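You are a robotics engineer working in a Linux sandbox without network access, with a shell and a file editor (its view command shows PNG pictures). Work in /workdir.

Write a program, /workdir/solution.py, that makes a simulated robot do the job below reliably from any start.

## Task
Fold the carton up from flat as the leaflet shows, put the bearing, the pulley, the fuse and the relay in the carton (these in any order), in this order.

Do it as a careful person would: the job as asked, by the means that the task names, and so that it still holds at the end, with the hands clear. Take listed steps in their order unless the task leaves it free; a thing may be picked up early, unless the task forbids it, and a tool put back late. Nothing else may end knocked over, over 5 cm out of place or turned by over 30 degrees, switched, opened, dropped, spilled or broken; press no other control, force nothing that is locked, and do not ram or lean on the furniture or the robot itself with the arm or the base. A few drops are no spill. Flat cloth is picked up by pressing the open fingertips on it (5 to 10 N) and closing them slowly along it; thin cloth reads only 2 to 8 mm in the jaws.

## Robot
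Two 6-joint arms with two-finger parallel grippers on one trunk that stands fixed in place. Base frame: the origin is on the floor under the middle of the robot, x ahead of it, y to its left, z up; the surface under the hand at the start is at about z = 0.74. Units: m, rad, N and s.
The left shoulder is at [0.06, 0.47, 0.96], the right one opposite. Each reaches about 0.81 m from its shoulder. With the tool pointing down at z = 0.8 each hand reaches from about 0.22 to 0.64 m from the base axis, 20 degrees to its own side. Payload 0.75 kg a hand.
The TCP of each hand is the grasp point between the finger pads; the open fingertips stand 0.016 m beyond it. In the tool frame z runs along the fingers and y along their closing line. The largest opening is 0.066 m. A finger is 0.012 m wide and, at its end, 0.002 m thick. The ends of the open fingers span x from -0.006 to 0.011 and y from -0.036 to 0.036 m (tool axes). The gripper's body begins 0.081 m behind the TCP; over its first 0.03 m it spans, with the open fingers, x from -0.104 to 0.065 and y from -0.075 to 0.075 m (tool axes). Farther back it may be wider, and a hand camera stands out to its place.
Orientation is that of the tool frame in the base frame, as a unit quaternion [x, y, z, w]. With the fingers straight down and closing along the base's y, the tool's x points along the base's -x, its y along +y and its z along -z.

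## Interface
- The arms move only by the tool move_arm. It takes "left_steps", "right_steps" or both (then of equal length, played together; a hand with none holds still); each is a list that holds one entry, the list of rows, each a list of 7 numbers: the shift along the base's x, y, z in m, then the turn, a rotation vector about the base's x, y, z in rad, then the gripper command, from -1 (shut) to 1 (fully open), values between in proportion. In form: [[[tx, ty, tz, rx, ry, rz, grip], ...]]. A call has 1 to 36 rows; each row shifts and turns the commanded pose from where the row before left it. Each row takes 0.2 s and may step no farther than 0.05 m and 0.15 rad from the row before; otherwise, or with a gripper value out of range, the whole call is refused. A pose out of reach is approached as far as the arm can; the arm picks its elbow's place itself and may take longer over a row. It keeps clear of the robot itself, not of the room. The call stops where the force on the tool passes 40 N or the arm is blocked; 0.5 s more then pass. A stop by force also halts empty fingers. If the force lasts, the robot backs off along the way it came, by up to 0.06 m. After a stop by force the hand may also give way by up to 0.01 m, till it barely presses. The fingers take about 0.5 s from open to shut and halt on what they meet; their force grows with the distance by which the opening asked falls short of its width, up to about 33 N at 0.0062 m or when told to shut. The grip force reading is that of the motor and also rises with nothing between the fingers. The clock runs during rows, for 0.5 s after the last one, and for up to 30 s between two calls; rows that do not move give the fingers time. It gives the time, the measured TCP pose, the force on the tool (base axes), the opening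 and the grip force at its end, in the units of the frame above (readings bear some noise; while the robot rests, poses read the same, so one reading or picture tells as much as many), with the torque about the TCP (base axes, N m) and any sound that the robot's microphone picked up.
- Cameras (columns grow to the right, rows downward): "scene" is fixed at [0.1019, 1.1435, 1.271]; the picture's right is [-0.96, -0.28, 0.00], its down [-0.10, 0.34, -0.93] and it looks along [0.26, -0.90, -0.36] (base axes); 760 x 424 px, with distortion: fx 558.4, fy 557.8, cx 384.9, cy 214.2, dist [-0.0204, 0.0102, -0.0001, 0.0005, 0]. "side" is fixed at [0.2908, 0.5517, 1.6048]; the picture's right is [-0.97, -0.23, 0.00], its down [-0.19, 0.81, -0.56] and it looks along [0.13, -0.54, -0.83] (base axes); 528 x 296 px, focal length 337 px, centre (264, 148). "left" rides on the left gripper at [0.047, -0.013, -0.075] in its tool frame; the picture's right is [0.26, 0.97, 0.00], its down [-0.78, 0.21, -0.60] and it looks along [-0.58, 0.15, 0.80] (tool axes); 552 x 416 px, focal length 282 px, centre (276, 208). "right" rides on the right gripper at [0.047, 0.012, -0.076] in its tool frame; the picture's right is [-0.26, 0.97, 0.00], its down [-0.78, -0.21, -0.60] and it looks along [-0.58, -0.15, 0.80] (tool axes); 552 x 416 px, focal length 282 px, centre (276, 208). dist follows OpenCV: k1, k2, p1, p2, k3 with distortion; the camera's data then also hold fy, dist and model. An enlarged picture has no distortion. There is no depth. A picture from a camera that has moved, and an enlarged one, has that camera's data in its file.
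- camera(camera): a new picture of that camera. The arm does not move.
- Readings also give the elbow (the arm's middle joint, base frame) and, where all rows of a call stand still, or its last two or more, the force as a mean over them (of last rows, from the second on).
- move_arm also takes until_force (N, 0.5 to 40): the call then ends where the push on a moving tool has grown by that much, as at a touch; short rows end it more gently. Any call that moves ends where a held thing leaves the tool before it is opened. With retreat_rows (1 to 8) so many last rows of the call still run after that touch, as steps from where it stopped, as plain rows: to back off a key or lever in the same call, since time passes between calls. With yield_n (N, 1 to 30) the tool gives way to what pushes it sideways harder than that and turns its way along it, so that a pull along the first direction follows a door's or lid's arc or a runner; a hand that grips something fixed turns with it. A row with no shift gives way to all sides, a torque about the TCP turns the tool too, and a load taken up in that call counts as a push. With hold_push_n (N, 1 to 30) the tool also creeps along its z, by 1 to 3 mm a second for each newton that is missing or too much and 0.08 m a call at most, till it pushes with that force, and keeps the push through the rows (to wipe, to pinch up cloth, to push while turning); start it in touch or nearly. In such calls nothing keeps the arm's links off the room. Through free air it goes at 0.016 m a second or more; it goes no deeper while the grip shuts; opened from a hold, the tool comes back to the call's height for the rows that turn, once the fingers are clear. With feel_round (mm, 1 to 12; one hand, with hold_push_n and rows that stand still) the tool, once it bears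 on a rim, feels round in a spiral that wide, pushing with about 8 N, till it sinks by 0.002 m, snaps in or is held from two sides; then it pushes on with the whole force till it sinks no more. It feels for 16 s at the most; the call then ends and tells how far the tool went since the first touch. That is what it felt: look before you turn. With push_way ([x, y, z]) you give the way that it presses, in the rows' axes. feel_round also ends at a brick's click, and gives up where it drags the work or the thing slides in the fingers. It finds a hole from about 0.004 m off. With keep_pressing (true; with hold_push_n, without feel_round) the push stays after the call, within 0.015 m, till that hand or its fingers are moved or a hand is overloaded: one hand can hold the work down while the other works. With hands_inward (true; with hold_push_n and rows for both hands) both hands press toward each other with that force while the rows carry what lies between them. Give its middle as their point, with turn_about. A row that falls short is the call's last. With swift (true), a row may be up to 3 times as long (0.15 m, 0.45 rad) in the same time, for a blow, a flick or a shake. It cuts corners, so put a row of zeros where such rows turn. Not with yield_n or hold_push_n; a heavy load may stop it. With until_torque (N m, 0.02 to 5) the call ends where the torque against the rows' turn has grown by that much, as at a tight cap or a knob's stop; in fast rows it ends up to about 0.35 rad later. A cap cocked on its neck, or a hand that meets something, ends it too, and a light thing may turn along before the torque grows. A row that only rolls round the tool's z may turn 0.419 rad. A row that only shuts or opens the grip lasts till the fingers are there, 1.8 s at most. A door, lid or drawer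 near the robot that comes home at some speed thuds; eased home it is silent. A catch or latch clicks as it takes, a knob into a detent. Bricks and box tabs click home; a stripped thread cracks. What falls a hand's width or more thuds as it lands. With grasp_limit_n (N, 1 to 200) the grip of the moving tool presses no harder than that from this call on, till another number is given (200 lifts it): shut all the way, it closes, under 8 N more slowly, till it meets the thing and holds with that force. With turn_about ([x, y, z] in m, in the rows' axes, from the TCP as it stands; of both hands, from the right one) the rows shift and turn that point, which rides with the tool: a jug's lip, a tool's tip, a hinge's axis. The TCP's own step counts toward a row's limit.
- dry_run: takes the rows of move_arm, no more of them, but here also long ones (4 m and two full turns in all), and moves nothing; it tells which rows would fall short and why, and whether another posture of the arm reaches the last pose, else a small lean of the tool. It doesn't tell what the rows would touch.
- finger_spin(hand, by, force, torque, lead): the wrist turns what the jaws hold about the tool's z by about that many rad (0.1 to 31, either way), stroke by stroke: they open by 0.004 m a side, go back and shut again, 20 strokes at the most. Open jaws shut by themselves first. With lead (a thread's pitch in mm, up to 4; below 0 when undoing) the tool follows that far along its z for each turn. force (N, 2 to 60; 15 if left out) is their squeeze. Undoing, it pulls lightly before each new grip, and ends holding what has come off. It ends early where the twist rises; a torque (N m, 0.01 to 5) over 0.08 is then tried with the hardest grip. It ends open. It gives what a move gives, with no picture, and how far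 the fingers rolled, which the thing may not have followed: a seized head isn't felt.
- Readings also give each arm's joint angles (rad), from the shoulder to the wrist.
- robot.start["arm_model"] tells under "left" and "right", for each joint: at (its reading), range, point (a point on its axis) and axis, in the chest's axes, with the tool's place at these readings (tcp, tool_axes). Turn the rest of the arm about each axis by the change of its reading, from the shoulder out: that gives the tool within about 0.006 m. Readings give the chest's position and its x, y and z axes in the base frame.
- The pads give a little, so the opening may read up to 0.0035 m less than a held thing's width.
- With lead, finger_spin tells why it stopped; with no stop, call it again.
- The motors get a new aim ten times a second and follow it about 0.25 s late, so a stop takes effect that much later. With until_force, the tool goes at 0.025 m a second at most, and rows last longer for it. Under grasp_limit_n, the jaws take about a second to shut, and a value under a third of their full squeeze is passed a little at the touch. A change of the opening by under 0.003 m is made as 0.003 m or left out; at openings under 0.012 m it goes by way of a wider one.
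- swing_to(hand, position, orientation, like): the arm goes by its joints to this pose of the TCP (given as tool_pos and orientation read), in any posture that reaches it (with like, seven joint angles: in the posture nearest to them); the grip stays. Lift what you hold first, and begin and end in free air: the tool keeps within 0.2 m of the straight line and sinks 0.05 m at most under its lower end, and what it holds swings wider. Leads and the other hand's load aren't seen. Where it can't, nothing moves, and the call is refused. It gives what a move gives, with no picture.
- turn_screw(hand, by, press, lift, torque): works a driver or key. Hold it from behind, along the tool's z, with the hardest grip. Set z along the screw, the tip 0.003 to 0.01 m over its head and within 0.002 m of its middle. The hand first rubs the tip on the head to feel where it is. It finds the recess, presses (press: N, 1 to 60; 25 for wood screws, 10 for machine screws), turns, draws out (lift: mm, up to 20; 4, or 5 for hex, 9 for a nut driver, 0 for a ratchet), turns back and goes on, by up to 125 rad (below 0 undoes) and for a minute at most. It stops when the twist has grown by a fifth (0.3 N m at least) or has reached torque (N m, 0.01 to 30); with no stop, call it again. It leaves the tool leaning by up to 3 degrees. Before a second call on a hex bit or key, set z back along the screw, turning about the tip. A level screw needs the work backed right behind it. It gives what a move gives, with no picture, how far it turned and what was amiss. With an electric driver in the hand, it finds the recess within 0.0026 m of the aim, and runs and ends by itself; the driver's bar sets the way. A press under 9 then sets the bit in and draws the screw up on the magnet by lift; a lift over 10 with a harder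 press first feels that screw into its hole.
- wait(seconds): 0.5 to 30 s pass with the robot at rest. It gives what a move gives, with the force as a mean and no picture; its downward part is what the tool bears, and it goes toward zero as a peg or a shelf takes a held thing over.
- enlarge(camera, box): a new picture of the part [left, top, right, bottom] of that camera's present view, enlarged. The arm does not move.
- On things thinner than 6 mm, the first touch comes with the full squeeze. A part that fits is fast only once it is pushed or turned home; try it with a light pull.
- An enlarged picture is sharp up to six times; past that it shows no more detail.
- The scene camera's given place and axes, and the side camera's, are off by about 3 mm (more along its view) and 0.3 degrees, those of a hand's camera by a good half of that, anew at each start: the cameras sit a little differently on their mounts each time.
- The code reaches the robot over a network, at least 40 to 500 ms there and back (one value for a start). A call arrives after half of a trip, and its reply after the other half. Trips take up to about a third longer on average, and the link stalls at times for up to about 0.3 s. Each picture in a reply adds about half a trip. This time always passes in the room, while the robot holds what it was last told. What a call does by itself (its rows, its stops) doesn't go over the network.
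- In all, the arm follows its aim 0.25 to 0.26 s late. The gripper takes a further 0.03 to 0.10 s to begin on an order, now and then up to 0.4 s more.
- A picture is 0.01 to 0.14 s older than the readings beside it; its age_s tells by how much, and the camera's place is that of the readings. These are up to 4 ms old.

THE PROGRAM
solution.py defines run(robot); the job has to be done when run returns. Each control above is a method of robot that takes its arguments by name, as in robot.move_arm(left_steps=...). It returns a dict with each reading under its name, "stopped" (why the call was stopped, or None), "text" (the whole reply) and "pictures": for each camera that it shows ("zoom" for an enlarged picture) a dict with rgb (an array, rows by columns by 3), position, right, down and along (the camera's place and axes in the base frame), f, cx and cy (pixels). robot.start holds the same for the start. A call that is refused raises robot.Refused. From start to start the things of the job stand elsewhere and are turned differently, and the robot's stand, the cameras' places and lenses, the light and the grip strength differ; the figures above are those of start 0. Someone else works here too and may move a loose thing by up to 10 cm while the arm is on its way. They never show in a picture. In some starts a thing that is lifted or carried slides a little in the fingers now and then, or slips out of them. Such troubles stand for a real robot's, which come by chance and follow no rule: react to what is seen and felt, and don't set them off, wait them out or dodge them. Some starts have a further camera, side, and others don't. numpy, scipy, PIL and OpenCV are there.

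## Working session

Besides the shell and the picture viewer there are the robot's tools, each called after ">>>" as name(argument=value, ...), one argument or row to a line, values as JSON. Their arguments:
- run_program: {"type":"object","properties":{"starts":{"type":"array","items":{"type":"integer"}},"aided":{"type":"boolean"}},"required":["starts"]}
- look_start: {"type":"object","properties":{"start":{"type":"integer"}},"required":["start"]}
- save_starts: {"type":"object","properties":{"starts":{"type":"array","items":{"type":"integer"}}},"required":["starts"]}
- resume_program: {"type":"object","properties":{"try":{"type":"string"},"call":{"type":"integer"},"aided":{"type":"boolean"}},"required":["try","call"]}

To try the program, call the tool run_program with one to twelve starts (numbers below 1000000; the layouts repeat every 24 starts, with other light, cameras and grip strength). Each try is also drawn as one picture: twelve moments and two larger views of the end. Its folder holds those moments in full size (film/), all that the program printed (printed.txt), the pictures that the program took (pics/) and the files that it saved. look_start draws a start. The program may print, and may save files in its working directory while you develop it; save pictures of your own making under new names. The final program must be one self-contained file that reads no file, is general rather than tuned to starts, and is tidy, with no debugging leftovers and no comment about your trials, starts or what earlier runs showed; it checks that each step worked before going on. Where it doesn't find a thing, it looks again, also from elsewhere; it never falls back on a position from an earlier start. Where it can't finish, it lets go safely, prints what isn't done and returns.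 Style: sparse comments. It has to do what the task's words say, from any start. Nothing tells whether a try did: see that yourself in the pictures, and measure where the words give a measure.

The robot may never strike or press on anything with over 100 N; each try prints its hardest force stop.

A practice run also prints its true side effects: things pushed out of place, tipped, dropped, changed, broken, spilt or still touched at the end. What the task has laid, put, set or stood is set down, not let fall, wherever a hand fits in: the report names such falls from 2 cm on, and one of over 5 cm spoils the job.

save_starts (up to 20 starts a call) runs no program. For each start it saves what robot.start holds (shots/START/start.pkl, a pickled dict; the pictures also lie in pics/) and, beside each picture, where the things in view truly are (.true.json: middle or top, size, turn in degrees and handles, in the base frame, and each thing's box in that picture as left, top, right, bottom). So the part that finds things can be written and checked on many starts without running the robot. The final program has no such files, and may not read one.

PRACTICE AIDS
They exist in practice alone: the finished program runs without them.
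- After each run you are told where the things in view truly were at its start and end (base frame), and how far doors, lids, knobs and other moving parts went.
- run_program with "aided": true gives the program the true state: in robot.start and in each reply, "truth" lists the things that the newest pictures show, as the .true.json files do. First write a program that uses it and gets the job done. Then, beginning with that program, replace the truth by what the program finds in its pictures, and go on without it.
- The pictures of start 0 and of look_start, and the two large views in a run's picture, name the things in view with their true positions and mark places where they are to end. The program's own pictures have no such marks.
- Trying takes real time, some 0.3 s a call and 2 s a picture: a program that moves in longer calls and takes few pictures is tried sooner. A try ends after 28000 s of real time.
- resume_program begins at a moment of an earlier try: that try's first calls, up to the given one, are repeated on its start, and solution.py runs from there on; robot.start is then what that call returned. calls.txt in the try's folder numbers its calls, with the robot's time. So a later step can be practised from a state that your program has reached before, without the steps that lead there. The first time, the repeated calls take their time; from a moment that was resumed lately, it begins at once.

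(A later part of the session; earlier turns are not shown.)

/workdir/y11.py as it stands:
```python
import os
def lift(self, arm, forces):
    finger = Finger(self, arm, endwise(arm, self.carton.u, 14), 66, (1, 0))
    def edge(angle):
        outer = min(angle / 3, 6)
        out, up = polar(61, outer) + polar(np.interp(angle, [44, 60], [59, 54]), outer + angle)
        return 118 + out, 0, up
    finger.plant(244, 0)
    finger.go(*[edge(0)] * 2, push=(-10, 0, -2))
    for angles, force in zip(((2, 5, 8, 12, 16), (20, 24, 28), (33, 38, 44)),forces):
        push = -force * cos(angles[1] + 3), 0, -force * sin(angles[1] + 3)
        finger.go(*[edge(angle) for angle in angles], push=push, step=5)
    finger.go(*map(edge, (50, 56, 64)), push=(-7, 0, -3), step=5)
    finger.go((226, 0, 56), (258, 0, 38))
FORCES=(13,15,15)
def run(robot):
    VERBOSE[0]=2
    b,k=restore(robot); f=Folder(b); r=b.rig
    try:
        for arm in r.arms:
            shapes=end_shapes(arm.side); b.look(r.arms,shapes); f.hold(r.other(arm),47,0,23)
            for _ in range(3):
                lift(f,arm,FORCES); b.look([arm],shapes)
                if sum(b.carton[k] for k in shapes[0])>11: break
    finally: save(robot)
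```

>>> resume_program(
  try="088_start169",
  call=256,
  aided=true,
)

```text
start 169: the program ran to its end; ended at 572 s after 38 calls; force stops 0; side effects: carton45 is still touched; picture: runs/089_start169/film.png
truly, at the start (base frame, m): carton middle [0.515, -0.007, 0.741], turned -92.0 degrees; bearing middle [0.648, 0.269, 0.75], turned 8.0 degrees; carton inside top [0.519, -0.008, 0.743], turned -92.0 degrees; pulley middle [0.471, 0.318, 0.755], turned 171.0 degrees; fuse middle [0.408, -0.442, 0.754], turned -135.0 degrees; relay middle [0.593, -0.323, 0.756], turned 159.0 degrees; carton left front ear middle [0.416, 0.146, 0.741], turned to 0.0 degrees (shut 90.0, open 0.0); carton left wall top middle [0.522, 0.172, 0.741], turned to 0.0 degrees (shut 90.0, open 0.0); carton left outer wall middle [0.521, 0.14, 0.741], turned to 0.0 degrees (shut 90.0, open 0.0); carton left inner wall middle [0.523, 0.204, 0.741], turned to 0.0 degrees (shut 90.0, open 0.0); carton right front ear middle [0.404, -0.153, 0.741], turned to 0.0 degrees (shut 90.0, open 0.0); carton front wall middle [0.409, -0.003, 0.741], turned to 0.0 degrees (shut 90.0, open 0.0); carton right inner wall middle [0.506, -0.219, 0.741], turned to 0.0 degrees (shut 90.0, open 0.0); carton right wall top middle [0.507, -0.187, 0.741], turned to 0.0 degrees (shut 90.0, open 0.0); carton right outer wall middle [0.509, -0.155, 0.741], turned to 0.0 degrees (shut 90.0, open 0.0); carton left back ear middle [0.625, 0.138, 0.741], turned to 0.0 degrees (shut 90.0, open 0.0)
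truly, at the end (base frame, m): carton middle [0.4, -0.007, 0.741], turned -88.0 degrees; bearing middle [0.648, 0.269, 0.75], turned 8.0 degrees; carton inside top [0.404, -0.007, 0.743], turned -88.0 degrees; pulley middle [0.468, 0.422, 0.755], turned 172.0 degrees; fuse middle [0.408, -0.442, 0.754], turned -135.0 degrees; relay middle [0.58, -0.428, 0.756], turned 159.0 degrees; carton left front ear middle [0.349, 0.11, 0.775], turned to 84.2 degrees (shut 90.0, open 0.0); carton left back ear middle [0.445, 0.114, 0.776], turned to 82.5 degrees (shut 90.0, open 0.0); carton front wall middle [0.319, -0.009, 0.77], turned to 79.7 degrees (shut 90.0, open 0.0); carton left outer wall middle [0.395, 0.141, 0.742], turned to 0.4 degrees (shut 90.0, open 0.0); carton back wall middle [0.483, -0.004, 0.77], turned to 78.3 degrees (shut 90.0, open 0.0); carton left wall top middle [0.394, 0.173, 0.743], turned to 25.4 degrees (shut 90.0, open 0.0); carton right inner wall middle [0.407, -0.217, 0.756], turned to 0.4 degrees (shut 90.0, open 0.0); carton left inner wall middle [0.394, 0.201, 0.758], turned to 2.0 degrees (shut 90.0, open 0.0); carton right wall top middle [0.406, -0.186, 0.747], turned to 11.8 degrees (shut 90.0, open 0.0); carton right front ear middle [0.357, -0.126, 0.775], turned to 84.6 degrees (shut 90.0, open 0.0)
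truly, parts that move: carton left front ear turns from 90 (shut) to 0 (open) degrees: 0 at the start, -75 to 163.5 on the way, 84.2 at the end; carton left wall top turns from 90 (shut) to 0 (open) degrees: 0 at the start, 0 to 57.7 on the way, 25.4 at the end; carton left outer wall turns from 90 (shut) to 0 (open) degrees: 0 at the start, -0.2 to 2.9 on the way, 0.4 at the end; carton left inner wall turns from 90 (shut) to 0 (open) degrees: 0 at the start, -0.1 to 16.1 on the way, 2 at the end; carton right front ear turns from 90 (shut) to 0 (open) degrees: 0 at the start, -75 to 161.5 on the way, 84.6 at the end; carton front wall turns from 90 (shut) to 0 (open) degrees: 0 at the start, 0 to 160.3 on the way, 79.7 at the end; carton right inner wall turns from 90 (shut) to 0 (open) degrees: 0 at the start, 0 to 14.5 on the way, 0.4 at the end; carton right wall top turns from 90 (shut) to 0 (open) degrees: 0 at the start, 0 to 32.7 on the way, 11.8 at the end
```

```bash
cd /workdir; cat runs/089*/log.txt | sed 's/ bw=[0-9]* fw=[0-9]*//; s/ lbe=[0-9]* lfe=[0-9]*//; s/ rbe=[0-9]* rfe=[0-9]*//' | cut -c1-130; python3 mkr.py 088_start183 249 y11.py >/dev/null; python3 -m py_compile solution.py
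```

```text
3 look lr [391, -3] 2.1 z0.6 q0.98 n368 low=-1 lwt=6 liw=-5 | c=[398, -6] 2
  press r z4.1 v-4 F[-1, -1, 19] r0.47
8 look l [392, -1] 2.1 z0.6 q0.99 n173 | c=[399, -6] 2 
  plant [246, -3, 0] ground -0.1 F 14
    [238, 0, 0] at [238, -2, 0] lag2 w66 [-8, 11, 9] 17 
    [234, 0, 27] at [233, -3, 26] lag3 w66 [-2, 10, -6] 15 liw=10 low=3 lwt=10
    [228, 0, 39] at [228, -2, 36] lag4 w66 [0, 10, -5] 17 liw=15 lwt=16
    [217, 0, 52] at [216, -3, 47] lag5 w66 [0, 7, -3] 15 lwt=35 low=0
    [197, 0, 57] at [195, -3, 60] lag4 w66 [-8, 10, 9] 15 liw=16 lwt=58
    [258, 0, 38] at [258, 1, 39] lag1 w66 [8, -5, -5] 16 lwt=25 liw=0
19 look l [392, -1] 2.1 z0.5 q0.94 n180 low=1 lwt=24 liw=0 | c=[400, -5] 2 lwt=25
22 look lr [392, -2] 2.0 z0.7 q0.96 n386 row=-1 rwt=8 riw=-7 | c=[399, -6] 2 lwt=25
  press l z4.0 v-3 F[-3, 5, 18] r0.47 
27 look r [393, -4] 2.1 z0.9 q0.96 n178 | c=[400, -7] 2 
  plant [246, -3, 0] ground -0.4 F 14
    [238, 0, 0] at [237, -3, 0] lag3 w66 [-9, -12, 5] 23 lbe=82
    [234, 0, 27] at [232, -3, 27] lag3 w66 [-2, -11, -5] 18 riw=11 row=3 rwt=11
    [228, 0, 39] at [222, -5, 37] lag8 w66 [1, -8, -5] 17 riw=12 row=11 rwt=13
    [217, 0, 52] at [211, -8, 46] lag11 w66 [-1, -4, -6] 16 riw=14 row=14 rwt=21
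    [197, 0, 57] at [194, -5, 56] lag6 w66 [-7, -8, 2] 20 riw=13 row=19 rwt=33
    [258, 0, 38] at [258, 0, 39] lag1 w66 [2, 0, 4] 14 row=4 rwt=12 riw=0
38 look r [393, -4] 2.1 z1.0 q0.95 n188 row=3 rwt=18 riw=-5 | c=[400, -7] 2 lwt=25 row=4 rwt=12
```

```bash
cd /workdir; ls; cat y11.py; grep -n "def lift_flap" -A70 src/e_fold.py
```

```text
__pycache__
am4.py
cal.pkl
cl.py
cl2.py
cl3.py
com.py
dev0.py
dv.py
ed.py
fit0.py
fl.sh
h1.py
h2.py
h3.py
kin0.py
lg.sh
lib1.py
mid.py
mk.sh
mkr.py
mont.py
old
ow.sh
p5.py
p6.py
p7.py
p8.py
pics
rect.py
runs
s1.py
s10.py
s11.py
s12.py
s13.py
s14.py
s2.py
s3.py
s4.py
s5.py
s6.py
s7.py
s8.py
s9.py
shots
sm.sh
solution.py
src
st.sh
start0
t1.py
t10.py
t2.py
t3.py
t4.py
t5.py
t6.py
t7.py
t8.py
t9.py
tr.py
v
x1.py
x2.py
x3.py
x4.py
x5.py
x_r.py
y.py
y1.py
y10.py
y11.py
y2.py
y3.py
y4.py
y5.py
y6.py
y7.py
y8.py
y9.py
y_m.py
import os
def lift(self, arm, forces):
    finger = Finger(self, arm, endwise(arm, self.carton.u, 14), 66, (1, 0))
    def edge(angle):
        outer = min(angle / 3, 6)
        out, up = polar(61, outer) + polar(np.interp(angle, [44, 60], [59, 54]), outer + angle)
        return 118 + out, 0, up
    finger.plant(244, 0)
    finger.go(*[edge(0)] * 2, push=(-10, 0, -2))
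    for angles, force in zip(((2, 5, 8, 12, 16), (20, 24, 28), (33, 38, 44)),forces):
        push = -force * cos(angles[1] + 3), 0, -force * sin(angles[1] + 3)
        finger.go(*[edge(angle) for angle in angles], push=push, step=5)
    finger.go(*map(edge, (50, 56, 64)), push=(-7, 0, -3), step=5)
    finger.go((226, 0, 56), (258, 0, 38))
FORCES=(13,15,15)
def run(robot):
    VERBOSE[0]=2
    b,k=restore(robot); f=Folder(b); r=b.rig
    try:
        for arm in r.arms:
            shapes=end_shapes(arm.side); b.look(r.arms,shapes); f.hold(r.other(arm),47,0,23)
            for _ in range(3):
                lift(f,arm,FORCES); b.look([arm],shapes)
                if sum(b.carton[k] for k in shapes[0])>11: break
    finally: save(robot)
236:    def lift_flap(self, arm):
237-        """Pushes on the edge of a flat end, so that friction takes it up, and curls it."""
238-        finger = Finger(self, arm, endwise(arm, self.carton.u, 14), 66, (1, 0))
239-        start = max(self.carton["top", arm.side] + self.carton["inner", arm.side], 0)
240-
241-        def edge(angle):
242-            outer = min(max(angle - start, 0) / 3, 6)
243-            out, up = polar(61, outer) + polar(np.interp(angle, [44, 60], [59, 54]), outer + angle)
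244-            return 118 + out, 0, up
245-
246-        finger.plant(244, 0)
247-        finger.go(*[edge(max(start - 5, 0))] * 2, push=(-10, 0, -2))
248-        for angles, force in ((2, 5, 8, 12, 16), 11.5), ((20, 24, 28), 13), ((33, 38, 44), 12):
249-            push = -force * cos(angles[1] + 3), 0, -force * sin(angles[1] + 3)
250-            finger.go(*[edge(max(start - 5, angle)) for angle in angles], push=push, step=5)
251-        finger.go(*map(edge, (50, 56, 64)), push=(-7, 0, -3), step=5)
252-        finger.go((226, 0, 56), (258, 0, 38))
253-
254-    def raise_end(self, arm):
255-        """Reaches in under the curled end and stands its outer wall up, past the ears."""
256-        finger = Finger(self, arm, endwise(arm, self.carton.u, 42), 66, (1, 0))
257-
258-        def under(*angles):
259-            return [(118 + 51 * cos(angle), 0, 51 * sin(angle)) for angle in angles]
260-
261-        finger.reach((254, 0, 18))
262-        finger.go((246, 0, 5), (200, 0, 5), (178, 0, 6), push=(-2, 0, 0), step=12)
263-        for angles in (12, 20, 30), (42, 55), (68, 80):
264-            finger.go(*under(*angles), push=(-5 * sin(angles[1]), 0, 4 * cos(angles[1])), step=8)
265-            # An ear that stands too far out wedges the wall.
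266-            if finger.lag > 15:
267-                finger.go((178, 0, 10), (254, 0, 14))
268-                for sv in SIDES:
269-                    self.sweep_ear(arm, sv)
270-                return
271-        finger.go(*under(60, 45, 30), (210, 0, 75))
272-
273-    def roll_end(self, arm):
274-        """One finger rolls the end over; the other then backs it while the tabs are worked into their slots."""
275-        rig, u = self.rig, self.carton.u
276-        finger = Finger(self, arm, endwise(arm, u, 40), 66, (-1, 0))
277-
278-        def rolled(angle, length, backing):
279-            inner = np.array([110.7, 57]) - polar(length, angle) + polar(1.5, angle + 90)
280-            out, down = 123 - inner[0], inner[1] - backing
281-            return inner[0], 0, inner[1], np.hypot(out, down), endwise(arm, u, np.degrees(np.arctan2(down, out)))
282-
283-        def rock(leans, width, push=NONE):
284-            arm.push = push
285-            rig.move({arm: [tip_at(finger.point(110, 0, 16.5), endwise(arm, u, lean), width) for lean in leans]})
286-
287-        finger.reach((238, 0, 58))
288-        finger.go((200, 0, 58), (170, 0, 76), (145, 0, 86), (100, 0, 86), push=(-2, 0, 0), step=12)
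289-        finger.go(rolled(-38, 35, 42), rolled(-20, 34, 38), push=(-2, 0, -1), step=12)
290-        finger.go(rolled(-5, 34, 36), rolled(10, 34, 34), push=(0, 0, -4), step=12)
291-        finger.go(rolled(22, 37, 31), rolled(33, 42, 27), push=(0, 0, -5), step=12)
292-        finger.go(rolled(47, 46, 22), rolled(62, 47, 17), push=(0, 0, -2), step=12)
293-        if finger.height > 24:
294-            raise Setback("the end did not roll over")
295-        for _ in range(4):
296-            rock((-3, 0, 3, 6, 8, 8), 0)
297-            if arm.opening < 0.0105:
298-                break
299-            rock((3, -3), arm.opening + 0.004)
300-        for lean in -4, -8, -12, -16, -20:
301-            heard = rig.clicks
302-            rock([lean], 0, -4 * Z)
303-            if heard >= 2:
304-                break
305-        rock([lean] * 3, 0.033)
306-        rock([0], 0.033)
```

>>> resume_program(
  try="088_start183",
  call=249,
  aided=true,
)

```text
start 183: the program ran to its end; ended at 527 s after 37 calls; force stops 0; side effects: carton45 is still touched; picture: runs/090_start183/film.png
truly, at the start (base frame, m): carton middle [0.499, 0.077, 0.741], turned 75.0 degrees; bearing middle [0.62, 0.459, 0.75], turned -21.0 degrees; carton inside top [0.495, 0.078, 0.743], turned 75.0 degrees; pulley middle [0.442, 0.319, 0.755], turned -48.0 degrees; fuse middle [0.479, -0.253, 0.754], turned 83.0 degrees; relay middle [0.698, -0.187, 0.756], turned -131.0 degrees; carton right back ear middle [0.436, 0.248, 0.741], turned to 0.0 degrees (shut 90.0, open 0.0); carton right wall top middle [0.545, 0.251, 0.741], turned to 0.0 degrees (shut 90.0, open 0.0); carton right outer wall middle [0.536, 0.219, 0.741], turned to 0.0 degrees (shut 90.0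, open 0.0); carton right inner wall middle [0.553, 0.281, 0.741], turned to 0.0 degrees (shut 90.0, open 0.0); carton back wall middle [0.397, 0.103, 0.741], turned to 0.0 degrees (shut 90.0, open 0.0); carton left back ear middle [0.36, -0.041, 0.741], turned to 0.0 degrees (shut 90.0, open 0.0); carton right front ear middle [0.638, 0.195, 0.741], turned to 0.0 degrees (shut 90.0, open 0.0); carton left wall top middle [0.453, -0.097, 0.741], turned to 0.0 degrees (shut 90.0, open 0.0); carton left inner wall middle [0.445, -0.128, 0.741], turned to 0.0 degrees (shut 90.0, open 0.0); carton left outer wall middle [0.461, -0.066, 0.741], turned to 0.0 degrees (shut 90.0, open 0.0)
truly, at the end (base frame, m): carton middle [0.422, -0.004, 0.741], turned 90.0 degrees; bearing middle [0.62, 0.459, 0.75], turned -21.0 degrees; carton inside top [0.418, -0.004, 0.743], turned 90.0 degrees; pulley middle [0.436, 0.422, 0.755], turned -48.0 degrees; fuse middle [0.476, -0.429, 0.754], turned 83.0 degrees; relay middle [0.698, -0.187, 0.756], turned -131.0 degrees; carton right back ear middle [0.373, 0.115, 0.775], turned to 82.0 degrees (shut 90.0, open 0.0); carton right front ear middle [0.47, 0.116, 0.776], turned to 82.1 degrees (shut 90.0, open 0.0); carton back wall middle [0.34, -0.005, 0.77], turned to 79.1 degrees (shut 90.0, open 0.0); carton right outer wall middle [0.421, 0.143, 0.742], turned to 0.1 degrees (shut 90.0, open 0.0); carton front wall middle [0.505, -0.003, 0.77], turned to 77.3 degrees (shut 90.0, open 0.0); carton right wall top middle [0.42, 0.175, 0.743], turned to 24.6 degrees (shut 90.0, open 0.0); carton left inner wall middle [0.423, -0.214, 0.754], turned to 2.5 degrees (shut 90.0, open 0.0); carton right inner wall middle [0.42, 0.204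, 0.756], turned to -0.4 degrees (shut 90.0, open 0.0); carton left wall top middle [0.423, -0.184, 0.745], turned to 12.8 degrees (shut 90.0, open 0.0); carton left back ear middle [0.375, -0.124, 0.775], turned to 82.8 degrees (shut 90.0, open 0.0)
truly, parts that move: carton right back ear turns from 90 (shut) to 0 (open) degrees: 0 at the start, -75 to 160.3 on the way, 82 at the end; carton right wall top turns from 90 (shut) to 0 (open) degrees: 0 at the start, 0 to 56.7 on the way, 24.6 at the end; carton right outer wall turns from 90 (shut) to 0 (open) degrees: 0 at the start, -0.1 to 5.1 on the way, 0.1 at the end; carton right inner wall turns from 90 (shut) to 0 (open) degrees: 0 at the start, -0.4 to 14.9 on the way, -0.4 at the end; carton back wall turns from 90 (shut) to 0 (open) degrees: 0 at the start, -0.2 to 160.3 on the way, 79.1 at the end; carton left back ear turns from 90 (shut) to 0 (open) degrees: 0 at the start, -75 to 162.2 on the way, 82.8 at the end; carton right front ear turns from 90 (shut) to 0 (open) degrees: 0 at the start, -55 to 160.9 on the way, 82.1 at the end; carton left wall top turns from 90 (shut) to 0 (open) degrees: 0 at the start, -0.5 to 34.6 on the way, 12.8 at the end
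```

```bash
cd /workdir; cat runs/090*/log.txt | tail -80; echo ------; grep -n -i "slip\|lift_flap\|top" runs/088_start183/log.txt | head -40
```

```text
3 look lr [415, 1] 0.9 z0.4 q0.97 n308 low=-1 lwt=5 liw=-5 | c=[418, -1] 0 lbe=82 lfe=82 rbe=83 rfe=83
  press r z4.5 v-4 F[-3, -4, 16] r0.49 bw=77 fw=79
8 look l [416, 3] 1.0 z0.1 q0.99 n145 | c=[419, 0] 0 
  plant [247, -2, 0] ground 0.5 F 16
    [238, 0, 0] at [236, -2, 0] lag3 w66 [-8, 12, 6] 14 rbe=82
    [234, 0, 27] at [229, 0, 29] lag4 w66 [1, 7, -4] 13 liw=10 low=4 lwt=11
    [228, 0, 39] at [226, 0, 37] lag3 w66 [2, 8, -4] 16 liw=13 low=5 lwt=14
    [217, 0, 52] at [219, -1, 46] lag6 w66 [2, 8, -3] 18 liw=15 lwt=23
    [197, 0, 57] at [193, -1, 59] lag4 w66 [-7, 10, 9] 14 lwt=57 low=0
    [258, 0, 38] at [258, 1, 39] lag1 w66 [8, -5, -3] 19 lwt=25 liw=0
18 look l [416, 3] 0.8 z0.7 q0.92 n152 low=-1 lwt=25 liw=1 | c=[420, -2] 0 bw=77 fw=79 lbe=82 lfe=82 lwt=25 rbe=82 rfe=83
21 look lr [416, 0] 0.6 z0.5 q0.96 n331 row=-1 rwt=4 riw=-3 | c=[419, -3] 0 bw=77 fw=79 lbe=82 lfe=82 lwt=25 rbe=82 rfe=83
  press l z4.5 v-2 F[-4, 4, 17] r0.49 
26 look r [418, -2] 0.3 z0.6 q0.97 n152 | c=[420, -4] 0 
  plant [247, -5, 0] ground -0.3 F 18
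    [238, 0, 0] at [237, -2, 0] lag2 w66 [-9, -14, 8] 19 
    [234, 0, 27] at [232, -1, 25] lag2 w66 [-2, -11, -5] 19 riw=11 rwt=11
    [228, 0, 39] at [221, -4, 37] lag8 w66 [1, -7, -3] 20 riw=15 row=6 rwt=19
    [217, 0, 52] at [209, -9, 44] lag14 w66 [0, -5, -5] 15 riw=14 row=15 rwt=20
    [197, 0, 57] at [193, -5, 56] lag7 w66 [-7, -9, 2] 16 riw=15 row=18 rwt=35
    [258, 0, 38] at [257, 2, 40] lag3 w66 [9, 4, -3] 16 rwt=13 row=0 riw=0
37 look r [418, -2] 0.4 z0.3 q0.95 n149 row=6 rwt=9 riw=-2 | c=[422, -4] 0 bw=77 fw=79 lbe=82 lfe=82 lwt=25 rbe=82 rfe=83 rwt=13
------
166:261 lift_flap left  | 
175:271 lift_flap left  | 
184:281 lift_flap left  | 
186:PRINT Trying to roll the left end over: the end slips off the finger.
199:302 lift_flap left  | 
208:312 lift_flap left  | 
253:365 lift_flap right  | 
```

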